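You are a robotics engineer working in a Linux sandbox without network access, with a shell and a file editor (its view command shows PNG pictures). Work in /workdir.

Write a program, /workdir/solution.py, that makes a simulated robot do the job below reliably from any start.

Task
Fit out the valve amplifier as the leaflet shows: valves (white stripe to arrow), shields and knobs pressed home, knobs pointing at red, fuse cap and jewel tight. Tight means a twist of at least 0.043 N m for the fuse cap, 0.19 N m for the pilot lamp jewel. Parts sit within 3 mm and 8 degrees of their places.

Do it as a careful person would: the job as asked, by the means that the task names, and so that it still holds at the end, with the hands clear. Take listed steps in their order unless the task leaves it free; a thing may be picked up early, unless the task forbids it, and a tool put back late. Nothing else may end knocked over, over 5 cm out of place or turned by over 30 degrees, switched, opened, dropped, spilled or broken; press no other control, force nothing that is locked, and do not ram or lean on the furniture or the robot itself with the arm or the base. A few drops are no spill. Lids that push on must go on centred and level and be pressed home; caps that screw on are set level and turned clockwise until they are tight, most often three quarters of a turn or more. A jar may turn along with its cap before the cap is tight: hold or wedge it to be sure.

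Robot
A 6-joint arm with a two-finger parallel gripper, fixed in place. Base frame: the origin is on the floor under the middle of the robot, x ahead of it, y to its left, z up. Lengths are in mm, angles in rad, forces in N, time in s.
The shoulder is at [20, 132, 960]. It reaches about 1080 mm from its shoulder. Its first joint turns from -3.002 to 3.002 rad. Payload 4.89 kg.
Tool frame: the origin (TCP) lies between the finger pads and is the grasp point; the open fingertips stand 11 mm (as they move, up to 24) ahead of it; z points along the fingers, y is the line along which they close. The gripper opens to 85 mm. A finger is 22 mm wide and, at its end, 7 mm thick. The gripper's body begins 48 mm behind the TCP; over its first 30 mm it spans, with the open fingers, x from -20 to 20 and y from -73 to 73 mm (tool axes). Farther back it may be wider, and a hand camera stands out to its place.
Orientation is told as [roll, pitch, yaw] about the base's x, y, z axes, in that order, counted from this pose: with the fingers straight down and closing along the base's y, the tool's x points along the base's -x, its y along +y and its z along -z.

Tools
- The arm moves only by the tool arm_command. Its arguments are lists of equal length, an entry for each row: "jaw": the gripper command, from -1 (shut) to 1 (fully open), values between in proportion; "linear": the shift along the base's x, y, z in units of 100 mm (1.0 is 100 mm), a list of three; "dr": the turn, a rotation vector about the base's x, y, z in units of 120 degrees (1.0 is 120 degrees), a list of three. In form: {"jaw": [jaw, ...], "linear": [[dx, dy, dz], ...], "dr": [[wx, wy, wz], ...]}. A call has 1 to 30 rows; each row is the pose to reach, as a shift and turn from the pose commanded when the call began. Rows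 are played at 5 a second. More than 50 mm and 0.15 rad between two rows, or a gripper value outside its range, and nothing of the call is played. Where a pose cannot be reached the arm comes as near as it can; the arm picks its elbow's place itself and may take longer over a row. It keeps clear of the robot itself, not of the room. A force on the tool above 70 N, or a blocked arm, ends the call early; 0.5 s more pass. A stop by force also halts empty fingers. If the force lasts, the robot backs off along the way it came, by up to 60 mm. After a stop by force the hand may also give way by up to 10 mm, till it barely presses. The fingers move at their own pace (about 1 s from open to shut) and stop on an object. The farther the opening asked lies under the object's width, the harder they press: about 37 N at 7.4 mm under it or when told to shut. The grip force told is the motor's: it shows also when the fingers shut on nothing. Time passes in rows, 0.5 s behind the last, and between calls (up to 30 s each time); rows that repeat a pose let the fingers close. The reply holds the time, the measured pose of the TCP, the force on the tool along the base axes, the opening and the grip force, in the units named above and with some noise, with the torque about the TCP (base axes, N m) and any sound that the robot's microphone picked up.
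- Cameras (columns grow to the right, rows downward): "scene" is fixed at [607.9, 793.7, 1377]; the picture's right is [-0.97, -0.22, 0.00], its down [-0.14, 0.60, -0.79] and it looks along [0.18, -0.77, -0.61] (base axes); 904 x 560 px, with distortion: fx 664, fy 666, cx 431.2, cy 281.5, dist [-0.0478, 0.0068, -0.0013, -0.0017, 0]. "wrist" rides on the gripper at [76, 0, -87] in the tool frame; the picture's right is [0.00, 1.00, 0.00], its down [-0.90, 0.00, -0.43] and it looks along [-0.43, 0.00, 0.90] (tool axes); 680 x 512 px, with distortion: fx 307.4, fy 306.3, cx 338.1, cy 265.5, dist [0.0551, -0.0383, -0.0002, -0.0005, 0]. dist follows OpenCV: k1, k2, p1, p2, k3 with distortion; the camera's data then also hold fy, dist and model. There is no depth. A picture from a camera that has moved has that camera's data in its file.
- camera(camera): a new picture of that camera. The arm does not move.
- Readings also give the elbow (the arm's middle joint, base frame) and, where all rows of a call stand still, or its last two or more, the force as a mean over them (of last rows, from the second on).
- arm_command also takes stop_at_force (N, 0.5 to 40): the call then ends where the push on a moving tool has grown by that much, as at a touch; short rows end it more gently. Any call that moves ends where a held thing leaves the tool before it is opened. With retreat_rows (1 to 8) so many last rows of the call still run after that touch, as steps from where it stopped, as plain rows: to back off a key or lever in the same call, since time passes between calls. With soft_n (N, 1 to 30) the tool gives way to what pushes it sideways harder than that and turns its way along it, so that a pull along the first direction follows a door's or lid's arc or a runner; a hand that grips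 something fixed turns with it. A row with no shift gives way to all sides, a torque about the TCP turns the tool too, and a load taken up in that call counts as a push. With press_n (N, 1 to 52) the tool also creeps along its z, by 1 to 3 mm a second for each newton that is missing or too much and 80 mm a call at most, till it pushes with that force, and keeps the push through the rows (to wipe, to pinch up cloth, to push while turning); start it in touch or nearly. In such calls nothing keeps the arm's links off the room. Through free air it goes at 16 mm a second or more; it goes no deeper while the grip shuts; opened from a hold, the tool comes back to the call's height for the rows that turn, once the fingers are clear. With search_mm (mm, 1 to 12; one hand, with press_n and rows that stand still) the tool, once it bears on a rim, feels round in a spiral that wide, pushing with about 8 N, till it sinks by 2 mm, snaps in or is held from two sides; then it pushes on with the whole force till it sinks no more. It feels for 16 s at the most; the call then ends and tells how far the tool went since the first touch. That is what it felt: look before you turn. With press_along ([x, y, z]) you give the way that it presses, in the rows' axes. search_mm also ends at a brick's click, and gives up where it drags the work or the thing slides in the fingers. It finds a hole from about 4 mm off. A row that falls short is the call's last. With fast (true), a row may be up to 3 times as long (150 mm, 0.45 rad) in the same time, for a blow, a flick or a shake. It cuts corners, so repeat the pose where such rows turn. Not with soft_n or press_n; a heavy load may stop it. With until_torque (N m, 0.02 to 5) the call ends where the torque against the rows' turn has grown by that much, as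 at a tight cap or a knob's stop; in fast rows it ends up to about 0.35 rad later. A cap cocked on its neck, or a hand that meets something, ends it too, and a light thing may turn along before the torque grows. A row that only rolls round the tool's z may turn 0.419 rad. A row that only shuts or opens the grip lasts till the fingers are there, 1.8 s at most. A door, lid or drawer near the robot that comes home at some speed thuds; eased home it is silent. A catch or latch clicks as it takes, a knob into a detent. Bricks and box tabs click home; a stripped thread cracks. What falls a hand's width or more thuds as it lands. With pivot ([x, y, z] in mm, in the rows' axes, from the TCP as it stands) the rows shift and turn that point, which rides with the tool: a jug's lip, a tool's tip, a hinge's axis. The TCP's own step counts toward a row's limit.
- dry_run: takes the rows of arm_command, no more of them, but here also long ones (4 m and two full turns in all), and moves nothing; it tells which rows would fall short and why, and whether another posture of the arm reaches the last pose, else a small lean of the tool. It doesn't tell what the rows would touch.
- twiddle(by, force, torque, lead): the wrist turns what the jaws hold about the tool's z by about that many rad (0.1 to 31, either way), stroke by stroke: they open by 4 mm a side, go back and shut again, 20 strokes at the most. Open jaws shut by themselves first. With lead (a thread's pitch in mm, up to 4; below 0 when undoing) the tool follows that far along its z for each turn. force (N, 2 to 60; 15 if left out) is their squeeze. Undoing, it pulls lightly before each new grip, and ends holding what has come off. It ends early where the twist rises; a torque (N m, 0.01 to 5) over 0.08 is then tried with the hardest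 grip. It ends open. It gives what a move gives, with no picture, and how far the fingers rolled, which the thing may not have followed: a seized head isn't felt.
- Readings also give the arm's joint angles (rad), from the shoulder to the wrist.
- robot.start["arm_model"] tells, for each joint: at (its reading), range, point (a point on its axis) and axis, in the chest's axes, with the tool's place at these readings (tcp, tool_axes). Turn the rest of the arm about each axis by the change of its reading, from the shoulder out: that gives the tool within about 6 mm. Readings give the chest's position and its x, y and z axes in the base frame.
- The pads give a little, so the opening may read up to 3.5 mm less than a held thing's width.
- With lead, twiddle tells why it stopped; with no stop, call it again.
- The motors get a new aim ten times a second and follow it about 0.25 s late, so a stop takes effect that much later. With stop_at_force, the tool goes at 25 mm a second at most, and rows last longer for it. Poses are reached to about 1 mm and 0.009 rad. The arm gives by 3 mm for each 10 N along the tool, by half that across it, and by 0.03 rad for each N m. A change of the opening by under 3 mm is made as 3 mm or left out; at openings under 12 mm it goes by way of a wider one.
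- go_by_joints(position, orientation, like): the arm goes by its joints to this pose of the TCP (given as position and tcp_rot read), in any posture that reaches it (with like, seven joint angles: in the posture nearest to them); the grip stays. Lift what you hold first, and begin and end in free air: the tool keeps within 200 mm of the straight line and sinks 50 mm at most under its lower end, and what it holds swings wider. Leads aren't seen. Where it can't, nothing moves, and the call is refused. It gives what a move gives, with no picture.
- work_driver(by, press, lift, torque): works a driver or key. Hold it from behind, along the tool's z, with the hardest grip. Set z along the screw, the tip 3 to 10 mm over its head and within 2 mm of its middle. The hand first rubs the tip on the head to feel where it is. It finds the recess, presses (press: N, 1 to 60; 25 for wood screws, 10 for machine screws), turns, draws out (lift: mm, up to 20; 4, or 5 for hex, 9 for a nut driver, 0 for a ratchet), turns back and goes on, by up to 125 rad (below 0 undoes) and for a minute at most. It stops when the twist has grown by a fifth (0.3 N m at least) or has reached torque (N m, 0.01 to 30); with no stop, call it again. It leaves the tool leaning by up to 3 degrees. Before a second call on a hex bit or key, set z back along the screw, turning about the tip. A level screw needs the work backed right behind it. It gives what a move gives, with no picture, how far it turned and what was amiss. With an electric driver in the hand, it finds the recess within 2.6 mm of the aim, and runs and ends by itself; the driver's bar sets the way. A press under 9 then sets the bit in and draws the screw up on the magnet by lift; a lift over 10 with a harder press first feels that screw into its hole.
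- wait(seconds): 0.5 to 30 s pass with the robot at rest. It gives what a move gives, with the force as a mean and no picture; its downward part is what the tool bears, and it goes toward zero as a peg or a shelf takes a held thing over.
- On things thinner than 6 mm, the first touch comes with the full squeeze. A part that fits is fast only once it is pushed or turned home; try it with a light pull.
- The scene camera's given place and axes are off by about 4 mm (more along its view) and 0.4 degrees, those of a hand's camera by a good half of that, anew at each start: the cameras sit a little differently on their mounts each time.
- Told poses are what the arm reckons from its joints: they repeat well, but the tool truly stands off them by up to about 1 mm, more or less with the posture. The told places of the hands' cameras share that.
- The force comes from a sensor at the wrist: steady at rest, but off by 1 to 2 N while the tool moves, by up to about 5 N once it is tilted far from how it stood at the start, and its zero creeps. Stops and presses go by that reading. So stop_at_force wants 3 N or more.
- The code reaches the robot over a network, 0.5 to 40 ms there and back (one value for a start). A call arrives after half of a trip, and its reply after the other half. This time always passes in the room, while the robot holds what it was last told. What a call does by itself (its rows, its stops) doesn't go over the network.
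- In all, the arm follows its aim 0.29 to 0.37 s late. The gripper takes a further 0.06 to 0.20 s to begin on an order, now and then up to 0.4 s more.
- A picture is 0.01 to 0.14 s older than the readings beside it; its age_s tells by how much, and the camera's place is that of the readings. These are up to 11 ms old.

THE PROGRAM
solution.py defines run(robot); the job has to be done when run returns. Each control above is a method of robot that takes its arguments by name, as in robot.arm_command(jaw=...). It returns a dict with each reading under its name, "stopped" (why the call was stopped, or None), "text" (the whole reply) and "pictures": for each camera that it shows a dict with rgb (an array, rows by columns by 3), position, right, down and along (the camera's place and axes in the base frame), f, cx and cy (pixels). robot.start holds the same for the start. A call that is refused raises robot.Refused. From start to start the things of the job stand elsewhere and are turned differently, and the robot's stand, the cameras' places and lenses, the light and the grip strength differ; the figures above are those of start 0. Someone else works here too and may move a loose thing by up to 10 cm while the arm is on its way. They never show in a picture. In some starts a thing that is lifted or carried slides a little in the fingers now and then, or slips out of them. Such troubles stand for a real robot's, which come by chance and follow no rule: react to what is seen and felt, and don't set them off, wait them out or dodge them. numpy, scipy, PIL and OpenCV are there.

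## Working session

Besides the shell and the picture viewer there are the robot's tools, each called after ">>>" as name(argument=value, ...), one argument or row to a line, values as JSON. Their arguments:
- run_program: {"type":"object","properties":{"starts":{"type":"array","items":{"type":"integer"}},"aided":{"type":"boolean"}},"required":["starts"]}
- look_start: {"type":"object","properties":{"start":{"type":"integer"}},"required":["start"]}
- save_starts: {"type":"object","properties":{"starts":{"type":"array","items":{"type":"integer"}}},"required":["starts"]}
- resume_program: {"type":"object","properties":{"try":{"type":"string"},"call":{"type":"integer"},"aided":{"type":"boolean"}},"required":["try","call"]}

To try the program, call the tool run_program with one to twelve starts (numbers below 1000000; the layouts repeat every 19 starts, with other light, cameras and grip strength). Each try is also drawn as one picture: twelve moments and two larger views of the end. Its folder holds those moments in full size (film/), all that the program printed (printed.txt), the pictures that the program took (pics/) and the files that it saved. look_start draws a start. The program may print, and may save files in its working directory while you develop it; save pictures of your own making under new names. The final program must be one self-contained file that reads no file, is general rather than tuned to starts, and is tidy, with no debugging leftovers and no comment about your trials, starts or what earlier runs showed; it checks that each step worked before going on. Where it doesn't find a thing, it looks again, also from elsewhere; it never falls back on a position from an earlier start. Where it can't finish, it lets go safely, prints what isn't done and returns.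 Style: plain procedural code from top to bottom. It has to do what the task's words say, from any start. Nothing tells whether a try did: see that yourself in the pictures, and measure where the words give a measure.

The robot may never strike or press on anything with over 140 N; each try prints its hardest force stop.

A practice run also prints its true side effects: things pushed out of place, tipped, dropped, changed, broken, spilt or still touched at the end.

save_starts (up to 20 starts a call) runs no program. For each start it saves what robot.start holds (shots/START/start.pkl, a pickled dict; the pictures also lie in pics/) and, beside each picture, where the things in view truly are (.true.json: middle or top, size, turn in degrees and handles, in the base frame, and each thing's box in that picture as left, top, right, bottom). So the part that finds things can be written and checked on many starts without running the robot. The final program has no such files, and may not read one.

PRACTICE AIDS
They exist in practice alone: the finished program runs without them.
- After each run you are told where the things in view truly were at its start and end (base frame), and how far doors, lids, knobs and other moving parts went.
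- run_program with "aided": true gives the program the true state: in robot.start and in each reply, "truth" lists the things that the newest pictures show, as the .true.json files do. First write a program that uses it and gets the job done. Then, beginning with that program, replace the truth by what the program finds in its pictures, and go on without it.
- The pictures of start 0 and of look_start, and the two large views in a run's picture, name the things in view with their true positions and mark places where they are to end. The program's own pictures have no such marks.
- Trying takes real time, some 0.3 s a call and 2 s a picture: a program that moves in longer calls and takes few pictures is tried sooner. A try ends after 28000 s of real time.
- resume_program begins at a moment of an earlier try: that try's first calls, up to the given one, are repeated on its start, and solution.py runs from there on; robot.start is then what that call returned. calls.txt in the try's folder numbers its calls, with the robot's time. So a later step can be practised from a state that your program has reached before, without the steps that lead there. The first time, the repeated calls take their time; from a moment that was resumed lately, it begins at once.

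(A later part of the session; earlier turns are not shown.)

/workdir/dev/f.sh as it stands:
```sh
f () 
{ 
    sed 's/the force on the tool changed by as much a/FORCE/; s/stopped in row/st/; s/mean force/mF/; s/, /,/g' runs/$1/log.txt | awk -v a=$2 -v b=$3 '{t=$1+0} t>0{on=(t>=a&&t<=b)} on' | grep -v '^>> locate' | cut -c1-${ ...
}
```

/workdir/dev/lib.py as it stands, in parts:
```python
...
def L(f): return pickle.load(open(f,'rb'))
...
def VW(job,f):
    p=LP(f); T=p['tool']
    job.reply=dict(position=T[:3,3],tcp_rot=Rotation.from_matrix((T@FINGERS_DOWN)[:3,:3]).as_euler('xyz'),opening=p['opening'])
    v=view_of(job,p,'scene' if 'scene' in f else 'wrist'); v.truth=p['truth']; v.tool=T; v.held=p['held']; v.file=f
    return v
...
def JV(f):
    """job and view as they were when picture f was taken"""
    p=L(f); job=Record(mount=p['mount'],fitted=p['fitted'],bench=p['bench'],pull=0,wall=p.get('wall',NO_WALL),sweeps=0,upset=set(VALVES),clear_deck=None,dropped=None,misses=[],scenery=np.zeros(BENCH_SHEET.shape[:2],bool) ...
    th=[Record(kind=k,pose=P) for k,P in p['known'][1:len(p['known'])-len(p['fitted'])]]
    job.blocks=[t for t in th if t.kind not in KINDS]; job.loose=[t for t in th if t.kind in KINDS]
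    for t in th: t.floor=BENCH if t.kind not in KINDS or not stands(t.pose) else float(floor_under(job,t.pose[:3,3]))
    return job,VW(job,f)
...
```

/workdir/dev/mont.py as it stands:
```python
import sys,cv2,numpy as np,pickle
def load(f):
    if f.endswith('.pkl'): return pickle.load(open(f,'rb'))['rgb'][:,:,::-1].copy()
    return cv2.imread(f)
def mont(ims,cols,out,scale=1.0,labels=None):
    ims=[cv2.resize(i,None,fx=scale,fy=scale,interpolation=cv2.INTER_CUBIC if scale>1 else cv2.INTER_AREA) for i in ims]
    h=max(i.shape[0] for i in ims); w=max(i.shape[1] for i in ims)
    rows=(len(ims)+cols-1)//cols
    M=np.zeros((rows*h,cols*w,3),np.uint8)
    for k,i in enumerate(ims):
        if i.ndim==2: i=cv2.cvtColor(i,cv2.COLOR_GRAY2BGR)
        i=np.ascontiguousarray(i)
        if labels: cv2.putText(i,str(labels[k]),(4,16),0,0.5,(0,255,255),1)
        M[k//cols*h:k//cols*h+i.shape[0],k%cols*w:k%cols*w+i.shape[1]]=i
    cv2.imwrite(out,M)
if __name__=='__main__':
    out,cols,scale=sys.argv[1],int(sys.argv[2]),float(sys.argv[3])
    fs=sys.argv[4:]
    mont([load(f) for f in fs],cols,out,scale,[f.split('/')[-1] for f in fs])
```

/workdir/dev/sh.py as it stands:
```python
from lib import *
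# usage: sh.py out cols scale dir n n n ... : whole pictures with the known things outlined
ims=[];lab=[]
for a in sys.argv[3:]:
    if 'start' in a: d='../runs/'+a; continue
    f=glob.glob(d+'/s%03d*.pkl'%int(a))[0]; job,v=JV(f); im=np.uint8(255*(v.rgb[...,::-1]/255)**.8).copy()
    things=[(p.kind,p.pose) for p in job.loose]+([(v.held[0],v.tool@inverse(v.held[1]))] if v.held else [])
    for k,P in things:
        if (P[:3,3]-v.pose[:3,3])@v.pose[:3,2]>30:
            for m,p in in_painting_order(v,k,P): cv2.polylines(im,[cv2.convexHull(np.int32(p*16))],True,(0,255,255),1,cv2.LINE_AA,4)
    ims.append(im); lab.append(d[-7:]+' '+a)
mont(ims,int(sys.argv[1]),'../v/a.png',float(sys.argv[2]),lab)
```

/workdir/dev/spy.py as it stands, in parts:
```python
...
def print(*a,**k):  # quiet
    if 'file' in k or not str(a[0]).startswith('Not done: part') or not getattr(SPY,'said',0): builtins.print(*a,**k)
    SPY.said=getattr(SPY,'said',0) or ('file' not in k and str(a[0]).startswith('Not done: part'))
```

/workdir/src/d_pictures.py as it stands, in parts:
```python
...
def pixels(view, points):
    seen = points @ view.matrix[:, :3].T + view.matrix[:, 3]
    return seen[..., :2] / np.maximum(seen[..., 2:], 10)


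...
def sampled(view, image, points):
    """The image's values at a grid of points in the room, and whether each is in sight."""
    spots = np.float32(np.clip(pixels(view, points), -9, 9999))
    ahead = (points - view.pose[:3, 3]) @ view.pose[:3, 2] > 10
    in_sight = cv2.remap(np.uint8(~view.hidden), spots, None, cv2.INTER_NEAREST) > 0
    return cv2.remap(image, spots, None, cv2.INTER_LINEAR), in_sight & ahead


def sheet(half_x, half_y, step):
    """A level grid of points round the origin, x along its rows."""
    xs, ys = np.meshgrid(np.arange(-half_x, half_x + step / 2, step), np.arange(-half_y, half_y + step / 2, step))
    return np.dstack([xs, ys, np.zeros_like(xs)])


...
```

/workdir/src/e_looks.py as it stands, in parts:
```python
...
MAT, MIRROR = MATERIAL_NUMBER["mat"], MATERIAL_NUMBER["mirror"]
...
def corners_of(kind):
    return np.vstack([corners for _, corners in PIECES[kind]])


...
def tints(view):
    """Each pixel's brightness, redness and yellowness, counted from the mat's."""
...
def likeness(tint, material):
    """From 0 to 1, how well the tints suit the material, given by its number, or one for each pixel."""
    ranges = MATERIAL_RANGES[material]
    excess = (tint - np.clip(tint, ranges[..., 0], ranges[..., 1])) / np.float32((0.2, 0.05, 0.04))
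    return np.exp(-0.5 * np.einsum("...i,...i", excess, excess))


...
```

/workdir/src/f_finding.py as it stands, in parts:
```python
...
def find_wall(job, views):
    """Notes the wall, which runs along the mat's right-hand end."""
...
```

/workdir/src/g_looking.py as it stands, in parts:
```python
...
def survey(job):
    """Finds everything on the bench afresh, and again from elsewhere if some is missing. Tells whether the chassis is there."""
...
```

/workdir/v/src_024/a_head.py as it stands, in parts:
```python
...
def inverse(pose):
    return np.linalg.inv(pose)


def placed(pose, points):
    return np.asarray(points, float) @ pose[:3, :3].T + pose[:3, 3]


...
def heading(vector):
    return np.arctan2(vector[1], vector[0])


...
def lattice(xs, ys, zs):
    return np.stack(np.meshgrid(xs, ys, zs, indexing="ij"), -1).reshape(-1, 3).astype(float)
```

>>> run_program(
  starts=[80,57,82,91,76,89,92,78],
  aided=true,
)

```text
start 80: the program ran to its end; ended at 2018 s after 948 calls; force stops 2, the hardest at 103 N; side effects: none; picture: runs/027_start80/film.png
truly, at the start (base frame, mm): amplifier chassis middle [811.0, 227.0, 801.0], turned -87.0 degrees; mains fuse middle [588.0, 245.0, 760.0], turned -90.0 degrees; preamp valve middle [662.0, 380.0, 781.0], turned -65.0 degrees; preamp valve middle [662.0, 200.0, 781.0], turned -125.0 degrees; valve shield middle [647.0, 114.0, 773.0], turned -95.0 degrees; valve shield middle [783.0, -86.0, 773.0], turned -99.0 degrees; power valve middle [662.0, 440.0, 790.0], turned -105.0 degrees; power valve middle [662.0, 260.0, 790.0], turned -50.0 degrees; rectifier valve middle [662.0, 320.0, 797.0], turned -115.0 degrees; fuse cap middle [609.0, 65.0, 748.0], turned -89.0 degrees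; pilot lamp jewel middle [716.0, -18.0, 748.0], turned 80.0 degrees; pointer knob middle [651.0, 506.0, 748.0], turned 126.0 degrees; pointer knob middle [585.0, 349.0, 748.0], turned -116.0 degrees; pointer knob middle [605.0, 298.0, 748.0], turned 10.0 degrees
truly, at the end (base frame, mm): amplifier chassis middle [811.0, 227.0, 801.0], turned -87.0 degrees; mains fuse middle [599.0, 233.0, 772.0], turned -117.0 degrees; preamp valve middle [807.0, 302.0, 821.0], turned -86.0 degrees; preamp valve middle [804.0, 372.0, 821.0], turned -86.0 degrees; valve shield middle [803.0, 372.0, 829.0], turned -80.0 degrees; valve shield middle [807.0, 302.0, 829.0], turned 1.0 degrees; power valve middle [811.0, 232.0, 830.0], turned -84.0 degrees; power valve middle [814.0, 167.0, 830.0], turned -85.0 degrees; rectifier valve middle [818.0, 92.0, 837.0], turned -85.0 degrees; fuse cap middle [609.0, 65.0, 748.0], turned -89.0 degrees; pilot lamp jewel middle [716.0, -18.0, 748.0], turned 80.0 degrees; pointer knob middle [651.0, 506.0, 748.0], turned 126.0 degrees; pointer knob middle [585.0, 349.0, 748.0], turned -116.0 degrees; pointer knob middle [605.0, 298.0, 748.0], turned 10.0 degrees; valve block middle [662.0, 320.0, 750.0], turned -90.0 degrees; fuse block middle [588.0, 245.0, 748.0], turned -90.0 degrees
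py", line 1771, in play
    if r['t']-SPY.since>1300: raise RuntimeError('stuck')
                              ^^^^^^^^^^^^^^^^^^^^^^^^^^^
RuntimeError: stuck

DROP; FAIL preamp 199; deck [-0.1  1.   0.5 -0.   3.8] 0.78; aside?; survey; aside; DROP; FAIL fuse 755; survey; misplaced fuse [588.2 245.4 744. ] t0 err [ 10.7 -12.   12.    0.    0. ]; gone fuse [ 10.7 -12.   12.    0.    0. ] 820.9; survey; misplaced fuse [ 986.6 -222.8  743.1] t90 err [-375.3  446.1   28.8    0.   -90. ]; gone fuse [-378.3  442.7   16.     0.     0. ] 900.4; 901.8 travel<look_from stopped in row 3: the held thing left the to | cpu 238

start 57: the program ran to its end; ended at 895 s after 412 calls; force stops 0; side effects: none; picture: runs/027_start57/film.png
truly, at the start (base frame, mm): amplifier chassis middle [856.0, 202.0, 801.0], turned 87.0 degrees; mains fuse middle [686.0, 50.0, 760.0], turned -84.0 degrees; preamp valve middle [706.0, 303.0, 781.0], turned -66.0 degrees; preamp valve middle [705.0, 123.0, 781.0], turned -126.0 degrees; valve shield middle [794.0, -62.0, 773.0], turned -118.0 degrees; valve shield middle [680.0, -184.0, 773.0], turned -76.0 degrees; power valve middle [707.0, 363.0, 790.0], turned -106.0 degrees; power valve middle [705.0, 183.0, 790.0], turned -51.0 degrees; rectifier valve middle [706.0, 243.0, 797.0], turned -116.0 degrees; fuse cap middle [639.0, 144.0, 748.0], turned -155.0 degrees; pilot lamp jewel middle [618.0, -61.0, 748.0], turned -74.0 degrees; pointer knob middle [640.0, 361.0, 748.0], turned -46.0 degrees; pointer knob middle [634.0, 288.0, 748.0], turned -139.0 degrees; pointer knob middle [641.0, 206.0, 748.0], turned -16.0 degrees; fuse block middle [686.0, 50.0, 748.0], turned -84.0 degrees; valve block middle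 [706.0, 243.0, 750.0], turned -91.0 degrees
truly, at the end (base frame, mm): amplifier chassis middle [856.0, 202.0, 801.0], turned 87.0 degrees; mains fuse middle [910.0, 370.0, 799.0], turned -35.0 degrees; valve shield middle [853.0, 127.0, 829.0], turned -15.0 degrees; valve shield middle [850.0, 57.0, 829.0], turned -59.0 degrees; power valve middle [857.0, 197.0, 830.0], turned 89.0 degrees; power valve middle [860.0, 262.0, 830.0], turned 86.0 degrees; rectifier valve middle [863.0, 337.0, 837.0], turned 88.0 degrees; fuse cap middle [639.0, 144.0, 748.0], turned -155.0 degrees; pilot lamp jewel middle [618.0, -61.0, 748.0], turned -74.0 degrees; pointer knob middle [640.0, 361.0, 748.0], turned -46.0 degrees; pointer knob middle [634.0, 288.0, 748.0], turned -139.0 degrees; pointer knob middle [641.0, 206.0, 748.0], turned -16.0 degrees; valve block middle [706.0, 243.0, 750.0], turned -91.0 degrees; fuse block middle [686.0, 50.0, 748.0], turned -84.0 degrees; white patch lead middle [705.0, 550.0, 743.0]
Not done: part 8 of 13, a fuse.
DROP; FAIL fuse 561; deck [  -1.6   -1.7    4.8   -0.  -147.8] 0.65; NOGRASP; coax False [25.5  4.9]; aside?; deck [ 1.   1.2  0.3  0.  -2. ] 0.63; NOGRASP; coax False [-12.4   8.4]; aside?; deck [ 1.   0.5 -0.4  0.   4.1] 0.63; NOGRASP; aside?; deck [ 0.9  0.5 -0.   0.   3.2] 0.65; NOGRASP; aside?; deck [ 1.5  0.5  0.6 -0.  -0.9] 0.62; NOGRASP; aside?; deck [ 1.   0.5 -0.1  0.  -3.5] 0.63; NOGRASP; aside?; deck [ 1.   0.5 -0.1  0.  -3.4] 0.62; N | cpu 71

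start 82: the program ran to its end; ended at 1587 s after 731 calls; force stops 0; side effects: none; picture: runs/027_start82/film.png
truly, at the start (base frame, mm): amplifier chassis middle [927.0, 247.0, 801.0], turned -88.0 degrees; mains fuse middle [624.0, 211.0, 760.0], turned -88.0 degrees; preamp valve middle [712.0, 380.0, 781.0], turned -65.0 degrees; preamp valve middle [712.0, 200.0, 781.0], turned -125.0 degrees; valve shield middle [661.0, 84.0, 773.0], turned 115.0 degrees; valve shield middle [735.0, 99.0, 773.0], turned -177.0 degrees; power valve middle [783.0, 304.0, 755.0], turned -151.0 degrees; power valve middle [712.0, 260.0, 790.0], turned -50.0 degrees; rectifier valve middle [712.0, 320.0, 797.0], turned -115.0 degrees; fuse cap middle [618.0, 21.0, 748.0], turned -16.0 degrees; pilot lamp jewel middle [684.0, 139.0, 748.0], turned -113.0 degrees; pointer knob middle [783.0, 542.0, 748.0], turned 44.0 degrees; pointer knob middle [652.0, 468.0, 748.0], turned 21.0 degrees; pointer knob middle [639.0, 392.0, 748.0], turned -36.0 degrees; fuse block middle [624.0, 211.0, 748.0], turned -88.0 degrees
truly, at the end (base frame, mm): amplifier chassis middle [927.0, 247.0, 801.0], turned -88.0 degrees; preamp valve middle [923.0, 392.0, 821.0], turned -88.0 degrees; preamp valve middle [924.0, 322.0, 821.0], turned -87.0 degrees; valve shield middle [924.0, 322.0, 829.0], turned 157.0 degrees; valve shield middle [922.0, 392.0, 829.0], turned -146.0 degrees; power valve middle [929.0, 187.0, 830.0], turned -90.0 degrees; power valve middle [927.0, 252.0, 830.0], turned -86.0 degrees; rectifier valve middle [931.0, 112.0, 837.0], turned -88.0 degrees; fuse cap middle [870.0, 111.0, 816.0], turned -12.0 degrees; pilot lamp jewel middle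 [868.0, 181.0, 807.0], turned -100.0 degrees; pointer knob middle [867.0, 321.0, 807.0], turned -88.0 degrees; pointer knob middle [869.0, 256.0, 807.0], turned -88.0 degrees; pointer knob middle [865.0, 386.0, 807.0], turned -90.0 degrees; fuse block middle [625.0, 208.0, 748.0], turned -88.0 degrees; valve block middle [712.0, 320.0, 750.0], turned -90.0 degrees
aside; aside; 602.4 travel<carry heard: thud; DROP; FAIL fuse 607; survey; misplaced fuse [623.6 208.8 744. ] t0 err [189.5 -90.4 -17.    0.   90. ]; gone fuse [189.5 -90.4 -17.    0.   90. ] 673.8; survey; aside; inhand fuse [ -0.6  -0.3  -0.2   0.  178.8] 806.3; DROP; FAIL fuse c 861; deck [-1.3  0.5  6.  -0.   0. ] 0.58; aside?; survey; DROP; FAIL jewel 1129; survey; notthere jewel [-37.2 -66.4   0.5  -0.    0. ] 1214.6; FAIL jewel 1214; surve | cpu 102

start 91: the program ran to its end; ended at 1656 s after 767 calls; force stops 0; side effects: none; picture: runs/027_start91/film.png
truly, at the start (base frame, mm): amplifier chassis middle [808.0, 172.0, 801.0], turned -84.0 degrees; mains fuse middle [539.0, 250.0, 760.0], turned -102.0 degrees; preamp valve middle [678.0, 417.0, 774.0], turned -130.0 degrees; preamp valve middle [612.0, 200.0, 781.0], turned -125.0 degrees; valve shield middle [654.0, 75.0, 773.0], turned -64.0 degrees; valve shield middle [639.0, -27.0, 773.0], turned -37.0 degrees; power valve middle [749.0, 435.0, 755.0], turned -139.0 degrees; power valve middle [612.0, 260.0, 790.0], turned -50.0 degrees; rectifier valve middle [612.0, 320.0, 797.0], turned -115.0 degrees; fuse cap middle [538.0, 180.0, 748.0], turned 8.0 degrees; pilot lamp jewel middle [586.0, 127.0, 748.0], turned 154.0 degrees; pointer knob middle [587.0, 512.0, 748.0], turned 159.0 degrees; pointer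 knob middle [546.0, 461.0, 748.0], turned -152.0 degrees; pointer knob middle [528.0, 382.0, 748.0], turned -24.0 degrees; fuse block middle [539.0, 250.0, 748.0], turned -102.0 degrees; valve block middle [612.0, 320.0, 750.0], turned -90.0 degrees
truly, at the end (base frame, mm): amplifier chassis middle [808.0, 172.0, 801.0], turned -84.0 degrees; mains fuse middle [576.0, 229.0, 743.0], turned 159.0 degrees; preamp valve middle [794.0, 316.0, 821.0], turned -84.0 degrees; preamp valve middle [800.0, 246.0, 821.0], turned -83.0 degrees; valve shield middle [800.0, 246.0, 829.0], turned 28.0 degrees; valve shield middle [794.0, 316.0, 829.0], turned -2.0 degrees; power valve middle [814.0, 112.0, 830.0], turned -84.0 degrees; power valve middle [807.0, 177.0, 830.0], turned -83.0 degrees; rectifier valve middle [821.0, 37.0, 837.0], turned -82.0 degrees; fuse cap middle [717.0, -135.0, 748.0], turned -27.0 degrees; pilot lamp jewel middle [643.0, -2.0, 748.0], turned 100.0 degrees; pointer knob middle [587.0, 512.0, 748.0], turned 159.0 degrees; pointer knob middle [546.0, 461.0, 748.0], turned -152.0 degrees; pointer knob middle [528.0, 382.0, 748.0], turned -24.0 degrees; fuse block middle [540.0, 250.0, 748.0], turned -102.0 degrees; valve block middle [612.0, 320.0, 750.0], turned -90.0 degrees
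Not done: part 8 of 13, a fuse.
aside; 608.3 travel<carry heard: thud; DROP; FAIL fuse 613; survey; misplaced fuse [540.  248.7 744. ] t0 err [ 110.7 -108.9  -17.     0.    90. ]; gone fuse [ 110.7 -108.9  -17.     0.    90. ] 679.9; survey; aside; 824.3 press<feel_into the tool went since the first touch: [1.7, 1.9, -4.5] | stopped in row 6: the held thing left the tool; the commanded po; aside?; survey; aside; aside; aside?; survey; misplaced fuse [540.9 248.5 744. ] t0 err [ | cpu 193

start 76: the program ran to its end; ended at 1266 s after 579 calls; force stops 0; side effects: none; picture: runs/027_start76/film.png
truly, at the start (base frame, mm): amplifier chassis middle [856.0, 202.0, 801.0], turned 87.0 degrees; mains fuse middle [686.0, 50.0, 760.0], turned -84.0 degrees; preamp valve middle [706.0, 303.0, 781.0], turned -66.0 degrees; preamp valve middle [705.0, 123.0, 781.0], turned -126.0 degrees; valve shield middle [794.0, -62.0, 773.0], turned -118.0 degrees; valve shield middle [680.0, -184.0, 773.0], turned -76.0 degrees; power valve middle [707.0, 363.0, 790.0], turned -106.0 degrees; power valve middle [705.0, 183.0, 790.0], turned -51.0 degrees; rectifier valve middle [706.0, 243.0, 797.0], turned -116.0 degrees; fuse cap middle [639.0, 144.0, 748.0], turned -155.0 degrees; pilot lamp jewel middle [618.0, -61.0, 748.0], turned -74.0 degrees; pointer knob middle [640.0, 361.0, 748.0], turned -46.0 degrees; pointer knob middle [634.0, 288.0, 748.0], turned -139.0 degrees; pointer knob middle [641.0, 206.0, 748.0], turned -16.0 degrees; valve block middle [706.0, 243.0, 750.0], turned -91.0 degrees
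truly, at the end (base frame, mm): amplifier chassis middle [856.0, 202.0, 801.0], turned 87.0 degrees; preamp valve middle [853.0, 127.0, 821.0], turned 87.0 degrees; valve shield middle [853.0, 127.0, 829.0], turned -15.0 degrees; valve shield middle [850.0, 57.0, 829.0], turned -58.0 degrees; power valve middle [857.0, 197.0, 830.0], turned 89.0 degrees; power valve middle [860.0, 262.0, 830.0], turned 86.0 degrees; rectifier valve middle [863.0, 337.0, 837.0], turned 89.0 degrees; fuse cap middle [923.0, 334.0, 816.0], turned -90.0 degrees; pilot lamp jewel middle [919.0, 264.0, 806.0], turned 12.0 degrees; pointer knob middle [910.0, 124.0, 807.0], turned 88.0 degrees; pointer knob middle [907.0, 59.0, 807.0], turned 87.0 degrees; pointer knob middle [913.0, 189.0, 807.0], turned 87.0 degrees; valve block middle [706.0, 243.0, 750.0], turned -91.0 degrees; fuse block middle [686.0, 50.0, 748.0], turned -84.0 degrees; white patch lead middle [705.0, 550.0, 743.0]
inhand preamp valve [ 0.3 -1.3  0.3 -4.5 -0.4] 116.4; 601.4 travel<carry heard: thud; DROP; FAIL fuse c 607; survey; DROP; FAIL jewel 863; survey; aside | cpu 73

start 89: the program ran to its end; ended at 1349 s after 616 calls; force stops 0; side effects: none; picture: runs/027_start89/film.png
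truly, at the start (base frame, mm): amplifier chassis middle [923.0, 206.0, 801.0], turned -95.0 degrees; mains fuse middle [693.0, 239.0, 760.0], turned -93.0 degrees; preamp valve middle [762.0, 380.0, 781.0], turned -65.0 degrees; preamp valve middle [762.0, 200.0, 781.0], turned -125.0 degrees; valve shield middle [736.0, 99.0, 773.0], turned -10.0 degrees; valve shield middle [839.0, -124.0, 773.0], turned 92.0 degrees; power valve middle [863.0, 502.0, 755.0], turned 162.0 degrees; power valve middle [762.0, 260.0, 790.0], turned -50.0 degrees; rectifier valve middle [762.0, 320.0, 797.0], turned -115.0 degrees; fuse cap middle [705.0, 148.0, 748.0], turned -100.0 degrees; pilot lamp jewel middle [772.0, -4.0, 748.0], turned -49.0 degrees; pointer knob middle [766.0, 546.0, 748.0], turned -3.0 degrees; pointer knob middle [690.0, 444.0, 748.0], turned 26.0 degrees; pointer knob middle [671.0, 339.0, 748.0], turned -30.0 degrees; fuse block middle [693.0, 239.0, 748.0], turned -93.0 degrees; valve block middle [762.0, 320.0, 750.0], turned -90.0 degrees
truly, at the end (base frame, mm): amplifier chassis middle [923.0, 206.0, 801.0], turned -95.0 degrees; mains fuse middle [712.0, -120.0, 743.0], turned -96.0 degrees; preamp valve middle [937.0, 350.0, 821.0], turned -94.0 degrees; preamp valve middle [930.0, 280.0, 821.0], turned -94.0 degrees; valve shield middle [930.0, 280.0, 829.0], turned 47.0 degrees; valve shield middle [936.0, 350.0, 829.0], turned 142.0 degrees; power valve middle [918.0, 146.0, 830.0], turned -96.0 degrees; power valve middle [924.0, 210.0, 830.0], turned -94.0 degrees; rectifier valve middle [911.0, 71.0, 837.0], turned -95.0 degrees; fuse cap middle [705.0, 148.0, 748.0], turned -100.0 degrees; pilot lamp jewel middle [772.0, -4.0,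 748.0], turned -49.0 degrees; pointer knob middle [766.0, 546.0, 748.0], turned -3.0 degrees; pointer knob middle [690.0, 444.0, 748.0], turned 26.0 degrees; pointer knob middle [671.0, 339.0, 748.0], turned -30.0 degrees; fuse block middle [693.0, 239.0, 748.0], turned -93.0 degrees; valve block middle [762.0, 320.0, 750.0], turned -90.0 degrees
Not done: part 8 of 13, a fuse.
DROP; FAIL preamp 176; deck [-0.5  1.1 -1.6  0.   5. ] 0.85; aside?; survey; aside; aside; DROP; FAIL rectif 685; survey; aside; DROP; FAIL fuse 873; deck [-0.  -0.6  1.9  0.   3.9] 0.77; aside?; deck [-1.9  0.6  3.   0.  45.2] 0.72; aside?; deck [-3.2  1.9  0.3  0.  21.3] 0.65; aside?; deck [-1.3 -0.   0.3  0.   7.3] 0.74; coax True [-20.1 -16.5]; aside?; deck [-2.9  1.  -0.4 -0.  -1. ] 0.77; NOGRASP; coax True [ 9.7 11.5]; aside?; deck [-3.1  1 | cpu 118

start 92: the program ran to its end; ended at 2302 s after 1030 calls; force stops 0; side effects: none; picture: runs/027_start92/film.png
truly, at the start (base frame, mm): amplifier chassis middle [937.0, 299.0, 801.0], turned -86.0 degrees; mains fuse middle [676.0, 188.0, 760.0], turned -90.0 degrees; preamp valve middle [762.0, 330.0, 781.0], turned -65.0 degrees; preamp valve middle [762.0, 150.0, 781.0], turned -125.0 degrees; valve shield middle [861.0, 46.0, 773.0], turned 6.0 degrees; valve shield middle [840.0, -43.0, 773.0], turned -18.0 degrees; power valve middle [785.0, 482.0, 755.0], turned -169.0 degrees; power valve middle [762.0, 210.0, 790.0], turned -50.0 degrees; rectifier valve middle [762.0, 270.0, 797.0], turned -115.0 degrees; fuse cap middle [801.0, 36.0, 748.0], turned 48.0 degrees; pilot lamp jewel middle [696.0, -7.0, 748.0], turned 150.0 degrees; pointer knob middle [679.0, 388.0, 748.0], turned -17.0 degrees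; pointer knob middle [683.0, 311.0, 748.0], turned -128.0 degrees; pointer knob middle [680.0, 248.0, 748.0], turned -108.0 degrees
truly, at the end (base frame, mm): amplifier chassis middle [937.0, 299.0, 801.0], turned -86.0 degrees; mains fuse middle [887.0, 160.0, 802.0], turned -115.0 degrees; preamp valve middle [927.0, 443.0, 821.0], turned -85.0 degrees; preamp valve middle [932.0, 373.0, 821.0], turned -86.0 degrees; valve shield middle [932.0, 373.0, 829.0], turned 39.0 degrees; valve shield middle [927.0, 443.0, 829.0], turned 26.0 degrees; power valve middle [942.0, 239.0, 830.0], turned -85.0 degrees; power valve middle [937.0, 304.0, 830.0], turned -85.0 degrees; rectifier valve middle [947.0, 164.0, 837.0], turned -84.0 degrees; fuse cap middle [779.0, 41.0, 749.0], turned -6.0 degrees; pilot lamp jewel middle [696.0, -7.0, 748.0], turned 150.0 degrees; pointer knob middle [679.0, 388.0, 748.0], turned -17.0 degrees; pointer knob middle [683.0, 311.0, 748.0], turned -128.0 degrees; pointer knob middle [680.0, 248.0, 748.0], turned -108.0 degrees; valve block middle [762.0, 270.0, 750.0], turned -90.0 degrees; fuse block middle [677.0, 189.0, 748.0], turned -90.0 degrees
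Not done: part 9 of 13, a fuse cap.
aside; DROP; FAIL fuse 563; survey; misplaced fuse [677.6 188.9 744. ] t0 err [210.  -29.7  42.   -0.    0. ]; gone fuse [210.  -29.7  42.   -0.    0. ] 628.5; survey fuse; deck [ -2.4   2.4 -11.2  -0.  -79.4] 0.29; 768.0 move<take stopped in row 4: the held thing left the tool; the commanded pose is now the measured one; aside?; deck [ -3.4   4.7 -11.2   0.  -86.4] 0.27; aside?; survey; aside; inhand fuse [ -0.5   0.    0.4  -0.  178.6] 1003.6;  | cpu 204

start 78: the program ran to its end; ended at 1428 s after 642 calls; force stops 0; side effects: none; picture: runs/027_start78/film.png
truly, at the start (base frame, mm): amplifier chassis middle [902.0, 35.0, 801.0], turned -85.0 degrees; mains fuse middle [619.0, 42.0, 760.0], turned -93.0 degrees; preamp valve middle [703.0, 168.0, 781.0], turned -64.0 degrees; preamp valve middle [706.0, -12.0, 781.0], turned -124.0 degrees; valve shield middle [751.0, -160.0, 773.0], turned -80.0 degrees; valve shield middle [800.0, -226.0, 773.0], turned 25.0 degrees; power valve middle [742.0, 331.0, 755.0], turned 23.0 degrees; power valve middle [705.0, 48.0, 790.0], turned -49.0 degrees; rectifier valve middle [704.0, 108.0, 797.0], turned -114.0 degrees; fuse cap middle [636.0, -102.0, 748.0], turned 26.0 degrees; pilot lamp jewel middle [748.0, -78.0, 748.0], turned -103.0 degrees; pointer knob middle [632.0, 298.0, 748.0], turned 147.0 degrees; pointer knob middle [625.0, 175.0, 748.0], turned -144.0 degrees; pointer knob middle [622.0, 119.0, 748.0], turned -2.0 degrees; fuse block middle [619.0, 42.0, 748.0], turned -93.0 degrees; valve block middle [704.0, 108.0, 750.0], turned -89.0 degrees
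truly, at the end (base frame, mm): amplifier chassis middle [902.0, 35.0, 801.0], turned -85.0 degrees; valve shield middle [895.0, 110.0, 829.0], turned -134.0 degrees; valve shield middle [888.0, 179.0, 829.0], turned 53.0 degrees; power valve middle [908.0, -25.0, 830.0], turned -84.0 degrees; power valve middle [901.0, 40.0, 830.0], turned -85.0 degrees; rectifier valve middle [916.0, -99.0, 838.0], turned -84.0 degrees; fuse cap middle [855.0, -105.0, 816.0], turned 88.0 degrees; pilot lamp jewel middle [848.0, -35.0, 806.0], turned -86.0 degrees; pointer knob middle [844.0, 39.0, 807.0], turned -86.0 degrees; pointer knob middle [832.0, 169.0, 807.0], turned -85.0 degrees; pointer knob middle [838.0, 104.0, 807.0], turned -85.0 degrees; fuse block middle [619.0, 42.0, 748.0], turned -93.0 degrees; valve block middle [704.0, 108.0, 750.0], turned -89.0 degrees
aside; 647.0 travel<carry heard: thud; DROP; FAIL fuse c 652; survey; misplaced fuse cap [768.4 -86.5 740. ] t0 err [ 1.  -0.4  1.  -0.  89. ]; coax True [ -8.5 -28.8]; aside?; survey; misplaced fuse cap [ 759.6 -115.9  740. ] t0 err [ 0.9 -0.1  1.  -0.  89. ]; aside; DROP; FAIL jewel 1024; survey | cpu 79
```

```bash
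cd /workdir; . dev/f.sh; f 027_start80 865 912 200; grep -n "force on the tool\|force stop\|blocked\| N;" runs/027_start80/log.txt | grep -v "changed by as" | cut -c1-260 | head; grep -n NOTE runs/027_start80/log.txt | sed -n '12,60p' | cut -c1-140
```

```text
866.2 travel<look_from 12  [725.4,527.9,999.6] e [-0.9,0.2,-0.4] 0.001 F [-0.1,-0.3,0.4] Tz 0.0 op 85.1 
PIC 120 survey
870.4 travel<look_from 17  [773.8,262.4,920.1] e [0.8,-0.5,0.1] 0.005 F [-0.1,-0.1,0.6] Tz 0.02 op 85.1 
PIC 121 survey
874.0 travel<look_from 14  [755.4,221.5,920.3] e [0.3,-0.4,0.3] 0.007 F [0.0,0.3,0.2] Tz 0.01 op 85.1 
PIC 122 survey
877.5 travel<look_from 14  [777.7,182.6,920.3] e [0.6,-0.4,0.3] 0.005 F [-0.3,0.1,0.2] Tz 0.01 op 85.1 
PIC 123 survey
NOTE survey
NOTE misplaced fuse [ 986.6 -222.8  743.1] t90 err [-375.3  446.1   28.8    0.   -90. ]
>> survey 8.1s True [810.9 227.4 795. ] off [-0.1  0.4  0. ] mount [ 1.5  0.6  2.7  0.   3.8 -1.6] clutter 925
    valve block [662.1 320.3 760. ] t0 err [-0.2  0.1 -1.   0.   0. ] 0.93
    fuse block [588.5 245.4 756. ] t0 err [-0.6 -0.   1.   0.   0. ] 0.66
    knob [583.1 350.9 740. ] t0 err [-0.6 -0.3  0.  -0.3  0. ] 0.92
    knob [605.5 295.1 740. ] t0 err [-0.   0.6  0.  -1.4  0. ] 0.89
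    knob [652.6 507.7 740. ] t0 err [0.5 0.2 0.  0.3 0. ] 0.89
    jewel [716.1 -16.7 740. ] t0 err [-0.2 -0.9 -0.5  0.   0. ] 0.85
    fuse cap [609.9  64.9 740. ] t0 err [-1.   0.4  0.  -0.   0. ] 0.73
    fuse [ 986.6 -222.8  743.1] t90 err [-375.3  446.1   28.8    0.   -90. ] 0.28
890.1 travel<look_at 20  [958.9,-201.7,833.5] e [0.4,-0.3,0.3] 0.005 F [0.1,-0.2,0.6] Tz 0.02 op 75.2 
PIC 124 at
897.4 travel<look_at 29  [978.0,-216.7,853.0] e [0.4,0.3,-0.2] 0.008 F [0.4,-0.2,-0.1] Tz 0.0 op 75.2 
PIC 125 at
900.4 travel<look_at 8  [1019.8,-215.8,846.8] e [-0.1,0.3,13.6] 0.014 F [-3.1,1.0,21.4] Tz -0.04 op 77.4 
PIC 126 at
NOTE gone fuse [-378.3  442.7   16.     0.     0. ] 900.4
>> look_closely 0.5s (None,'fuse [ 977.2 -209.3  740. ] t0 err [-378.3  442.7   16.     0.     0. ]')
901.8 travel<look_from 27  [1016.4,-215.6,899.3] e [198.1,-493.4,-75.7] 1.737 F [0.7,-0.7,0.7] Tz -0.02 op 74.9 st 3: the held thing left the tool; the commanded pose is now the measured one
NOTE 901.8 travel<look_from st 3: the held thing left the tool; the commanded pose is now the measured one
PIC 127 watch
907.8 travel<look_from 23  [790.9,326.7,984.4] e [0.2,0.3,-0.6] 0.003 F [0.1,-0.5,0.3] Tz 0.01 op 84.8 
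PIC 128 watch
910.6 travel<look_from 10  [801.2,126.8,984.8] e [0.0,0.1,-0.2] 0.002 F [0.4,0.2,-0.1] Tz 0.01 op 84.8 
PIC 129 watch
686:1194.1 travel<look_at 16  [998.8, -218.4, 831.8] e [-22.2, -2.4, -1.4] 0.205 F [-4.1, 0.1, 4.0] Tz -0.19 op 77.4 stopped in row 14: the force on the tool passed its limit at 103 N (the readings are from after the stop); the
687:NOTE 1194.1 travel<look_at stopped in row 14: the force on the tool passed its limit at 103 N (the readings are from after the stop); the
802:1390.6 travel<look_at 11  [988.6, -206.8, 825.2] e [-22.2, 3.2, -8.0] 0.092 F [-5.1, 1.3, 1.1] Tz 0.15 op 77.1 stopped in row 9: the force on the tool passed its limit at 93 N (the readings are from after the stop); the c
803:NOTE 1390.6 travel<look_at stopped in row 9: the force on the tool passed its limit at 93 N (the readings are from after the stop); the c
498:NOTE survey
499:NOTE misplaced fuse [ 986.6 -222.8  743.1] t90 err [-375.3  446.1   28.8    0.   -90. ]
515:NOTE gone fuse [-378.3  442.7   16.     0.     0. ] 900.4
518:NOTE 901.8 travel<look_from stopped in row 3: the held thing left the tool; the commanded pose is now the measured one
566:NOTE survey fuse
623:NOTE survey
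624:NOTE misplaced fuse [ 950.8 -316.1  743.1] t90 err [-340.7  538.2   28.8    0.   -90. ]
640:NOTE gone fuse [-337.7  538.2   16.     0.     0. ] 1114.4
671:NOTE survey
672:NOTE misplaced fuse [ 984.5 -239.9  743.1] t90 err [-375.   461.6   28.8    0.   -90. ]
687:NOTE 1194.1 travel<look_at stopped in row 14: the force on the tool passed its limit at 103 N (the readings are from after the stop); th
689:NOTE gone fuse [-378.   458.6   16.     0.     0. ] 1194.1
720:NOTE survey
721:NOTE misplaced fuse [ 940.3 -246.7  743.1] t90 err [-328.4  470.8   28.8    0.   -90. ]
737:NOTE gone fuse [-304.4  446.5   16.     0.    -0. ] 1272.9
787:NOTE survey
788:NOTE misplaced fuse [ 972.6 -209.4  743.1] t90 err [-361.6  432.4   28.8    0.   -90. ]
803:NOTE 1390.6 travel<look_at stopped in row 9: the force on the tool passed its limit at 93 N (the readings are from after the stop); the 
805:NOTE gone fuse [-357.9  427.9   16.     0.     0. ] 1390.6
836:NOTE survey
837:NOTE misplaced fuse [ 916.5 -274.   743.1] t90 err [-329.3  518.5   28.8   -0.   -90. ]
853:NOTE gone fuse [-383.3  479.5   16.    -0.     0. ] 1474.0
903:NOTE survey fuse
960:NOTE survey fuse
1017:NOTE survey fuse
1055:NOTE survey
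1056:NOTE misplaced fuse [588.4 245.2 744. ] t0 err [ 10.5 -11.8  12.    0.    0. ]
1068:NOTE gone fuse [ 10.5 -11.8  12.    0.    0. ] 1846.0
1099:NOTE survey
1100:NOTE misplaced fuse [ 957.6 -318.9  743.1] t90 err [-346.2  542.6   28.8    0.   -90. ]
1116:NOTE gone fuse [-372.5  540.    16.     0.     0. ] 1923.9
```

```bash
cd /workdir/dev; export OMP_NUM_THREADS=1; python3 sh.py 2 0.8 027_start80 118 124 125 126
```

```text
(no output)
```

View /workdir/v/a.png

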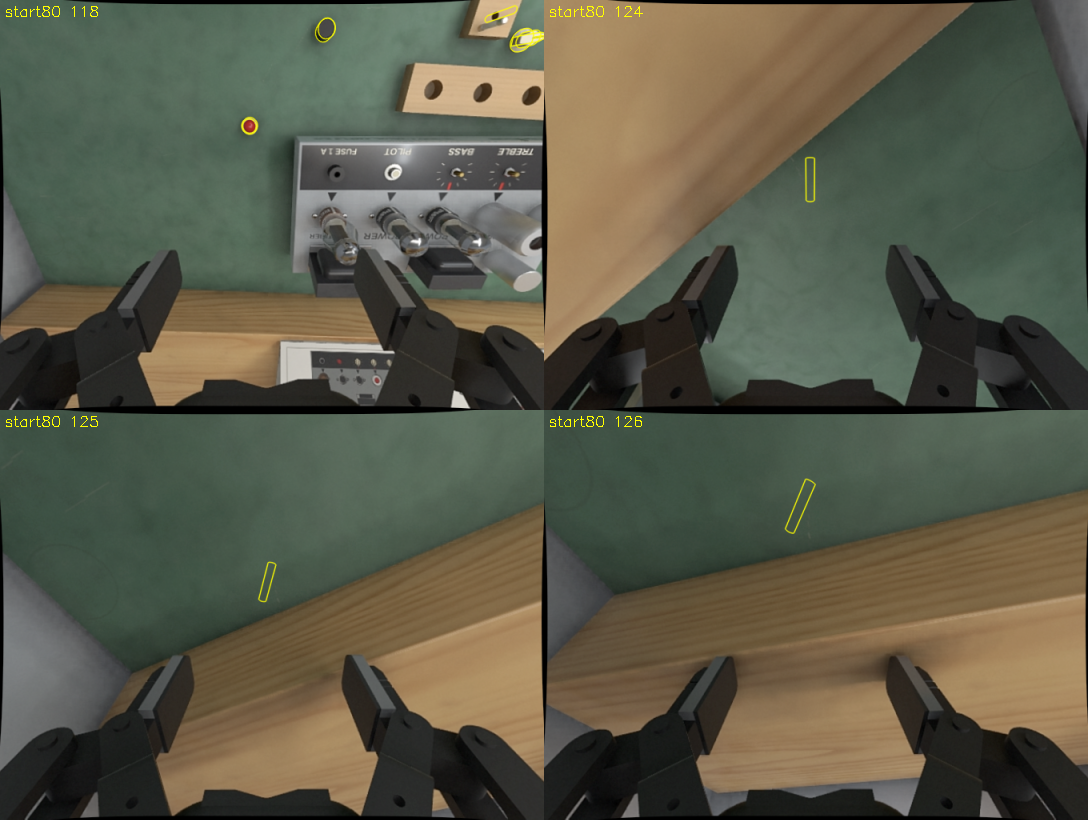

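```bash
cd /workdir/dev; export OMP_NUM_THREADS=1; cat > t57.py <<'E'
from lib import *
seen=set(); ims=[]; lab=[]
for d in sorted(glob.glob('../runs/0[12][0-9]_*'))[::-1]:
    s=int(d.split('start')[1])%19
    fs=sorted(glob.glob(d+'/s00[1-6]survey.pkl'))
    if s in seen or len(fs)<6 or 'known' not in L(fs[0]): continue
    seen.add(s)
    job,_=JV(sorted(glob.glob(d+'/s012*.pkl'))[0]); m=job.mount; job.mount=np.zeros(6); views=[VW(job,f) for f in fs]
    grid = placed(job.bench, sheet(450, 1000, 5))
    bare = np.any([np.logical_and(*sampled(view, np.uint8(likeness(tints(view), MAT) > 0.7), grid)) for view in views], axis=0)
    patches, _ = ndimage.label(ndimage.binary_opening(bare, iterations=2))
    mat = grid[(patches > 0) & (np.bincount(patches.ravel())[patches] > 600)]
    find_wall(job,views); loc=placed(inverse(job.wall),mat); ch=placed(inverse(job.wall)@job.chassis,corners_of('chassis'))
    print(s,d[8:],job.wall[:2,3].round(),'%.1f'%np.degrees(heading(job.wall[:,0])),loc.min(0)[:2].round(),loc.max(0)[:2].round(),'chassis gap %.0f'%(loc[:,0].max()-ch[:,0].max()),'y %.0f'%ch[:,1].mean(),'away' if job.chassis[:3,1]@job.wall[:3,0]<0 else '')
    v=VW(job,d+'/s000scene.pkl'); im=np.uint8(v.rgb[...,::-1]).copy(); b=loc[:,0].max()
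    for x,z in ((b,0),(b,100),(b+100,100)): cv2.polylines(im,[np.int32(pixels(v,placed(job.wall,lattice(x,np.arange(0,1100,50),z))))],False,(0,255,255),1)
    ims.append(im); lab.append(str(s))
mont(ims[:6],2,'../v/a.png',.7,lab[:6])
E
python3 t57.py
```

```text
16 027_start92 [ 865. -443.] -0.0 [-236.   12.] [ 236. 1422.] chassis gap 56 y 765 
15 027_start91 [ 716. -396.] -0.1 [-236.   12.] [ 236. 1273.] chassis gap 32 y 589 
13 027_start89 [ 867. -387.] -0.0 [-235.   12.] [ 235. 1321.] chassis gap 67 y 617 
6 027_start82 [ 820. -387.] 0.1 [-236.   12.] [ 236. 1401.] chassis gap 28 y 657 
4 027_start80 [ 769. -399.] 0.1 [-238.   12.] [ 238. 1331.] chassis gap 90 y 649 
2 027_start78 [ 819. -597.] -0.1 [-238.   12.] [ 238. 1355.] chassis gap 44 y 654 
0 027_start76 [ 818. -490.] 0.0 [-237.   12.] [ 237. 1444.] chassis gap 95 y 668 away
1 026_start77 [ 870. -440.] -0.1 [-237.   12.] [ 237. 1310.] chassis gap 45 y 610 
5 026_start62 [ 771. -746.] -0.1 [-239.   12.] [ 239. 1320.] chassis gap 48 y 585 away
11 023_start68 [ 817. -438.] 0.0 [-234.   12.] [ 234. 1486.] chassis gap 12 y 755 away
7 023_start64 [ 869. -436.] 0.1 [-236.   12.] [ 236. 1431.] chassis gap 76 y 679 away
18 020_start56 [ 815. -592.] 0.0 [-235.   12.] [ 235. 1357.] chassis gap 69 y 622 
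17 020_start55 [ 718. -387.] 0.0 [-232.   12.] [ 232. 1452.] chassis gap 20 y 694 away
14 020_start52 [ 772. -391.] 0.2 [-237.   12.] [ 237. 1450.] chassis gap 35 y 658 away
12 020_start50 [ 715. -389.] 0.1 [-235.   12.] [ 235. 1401.] chassis gap 52 y 636 away
10 020_start48 [ 870. -437.] 0.0 [-235.   12.] [ 235. 1317.] chassis gap 24 y 562 away
3 020_start41 [ 232. -782.] -45.0 [-235.   12.] [ 235. 1412.] chassis gap 66 y 686 
9 014_start47 [ 818. -605.] 0.1 [-240.   12.] [ 240. 1341.] chassis gap 39 y 617 away
8 014_start27 [ 160. -921.] -45.2 [-235.   12.] [ 235. 1355.] chassis gap 6 y 666 
```

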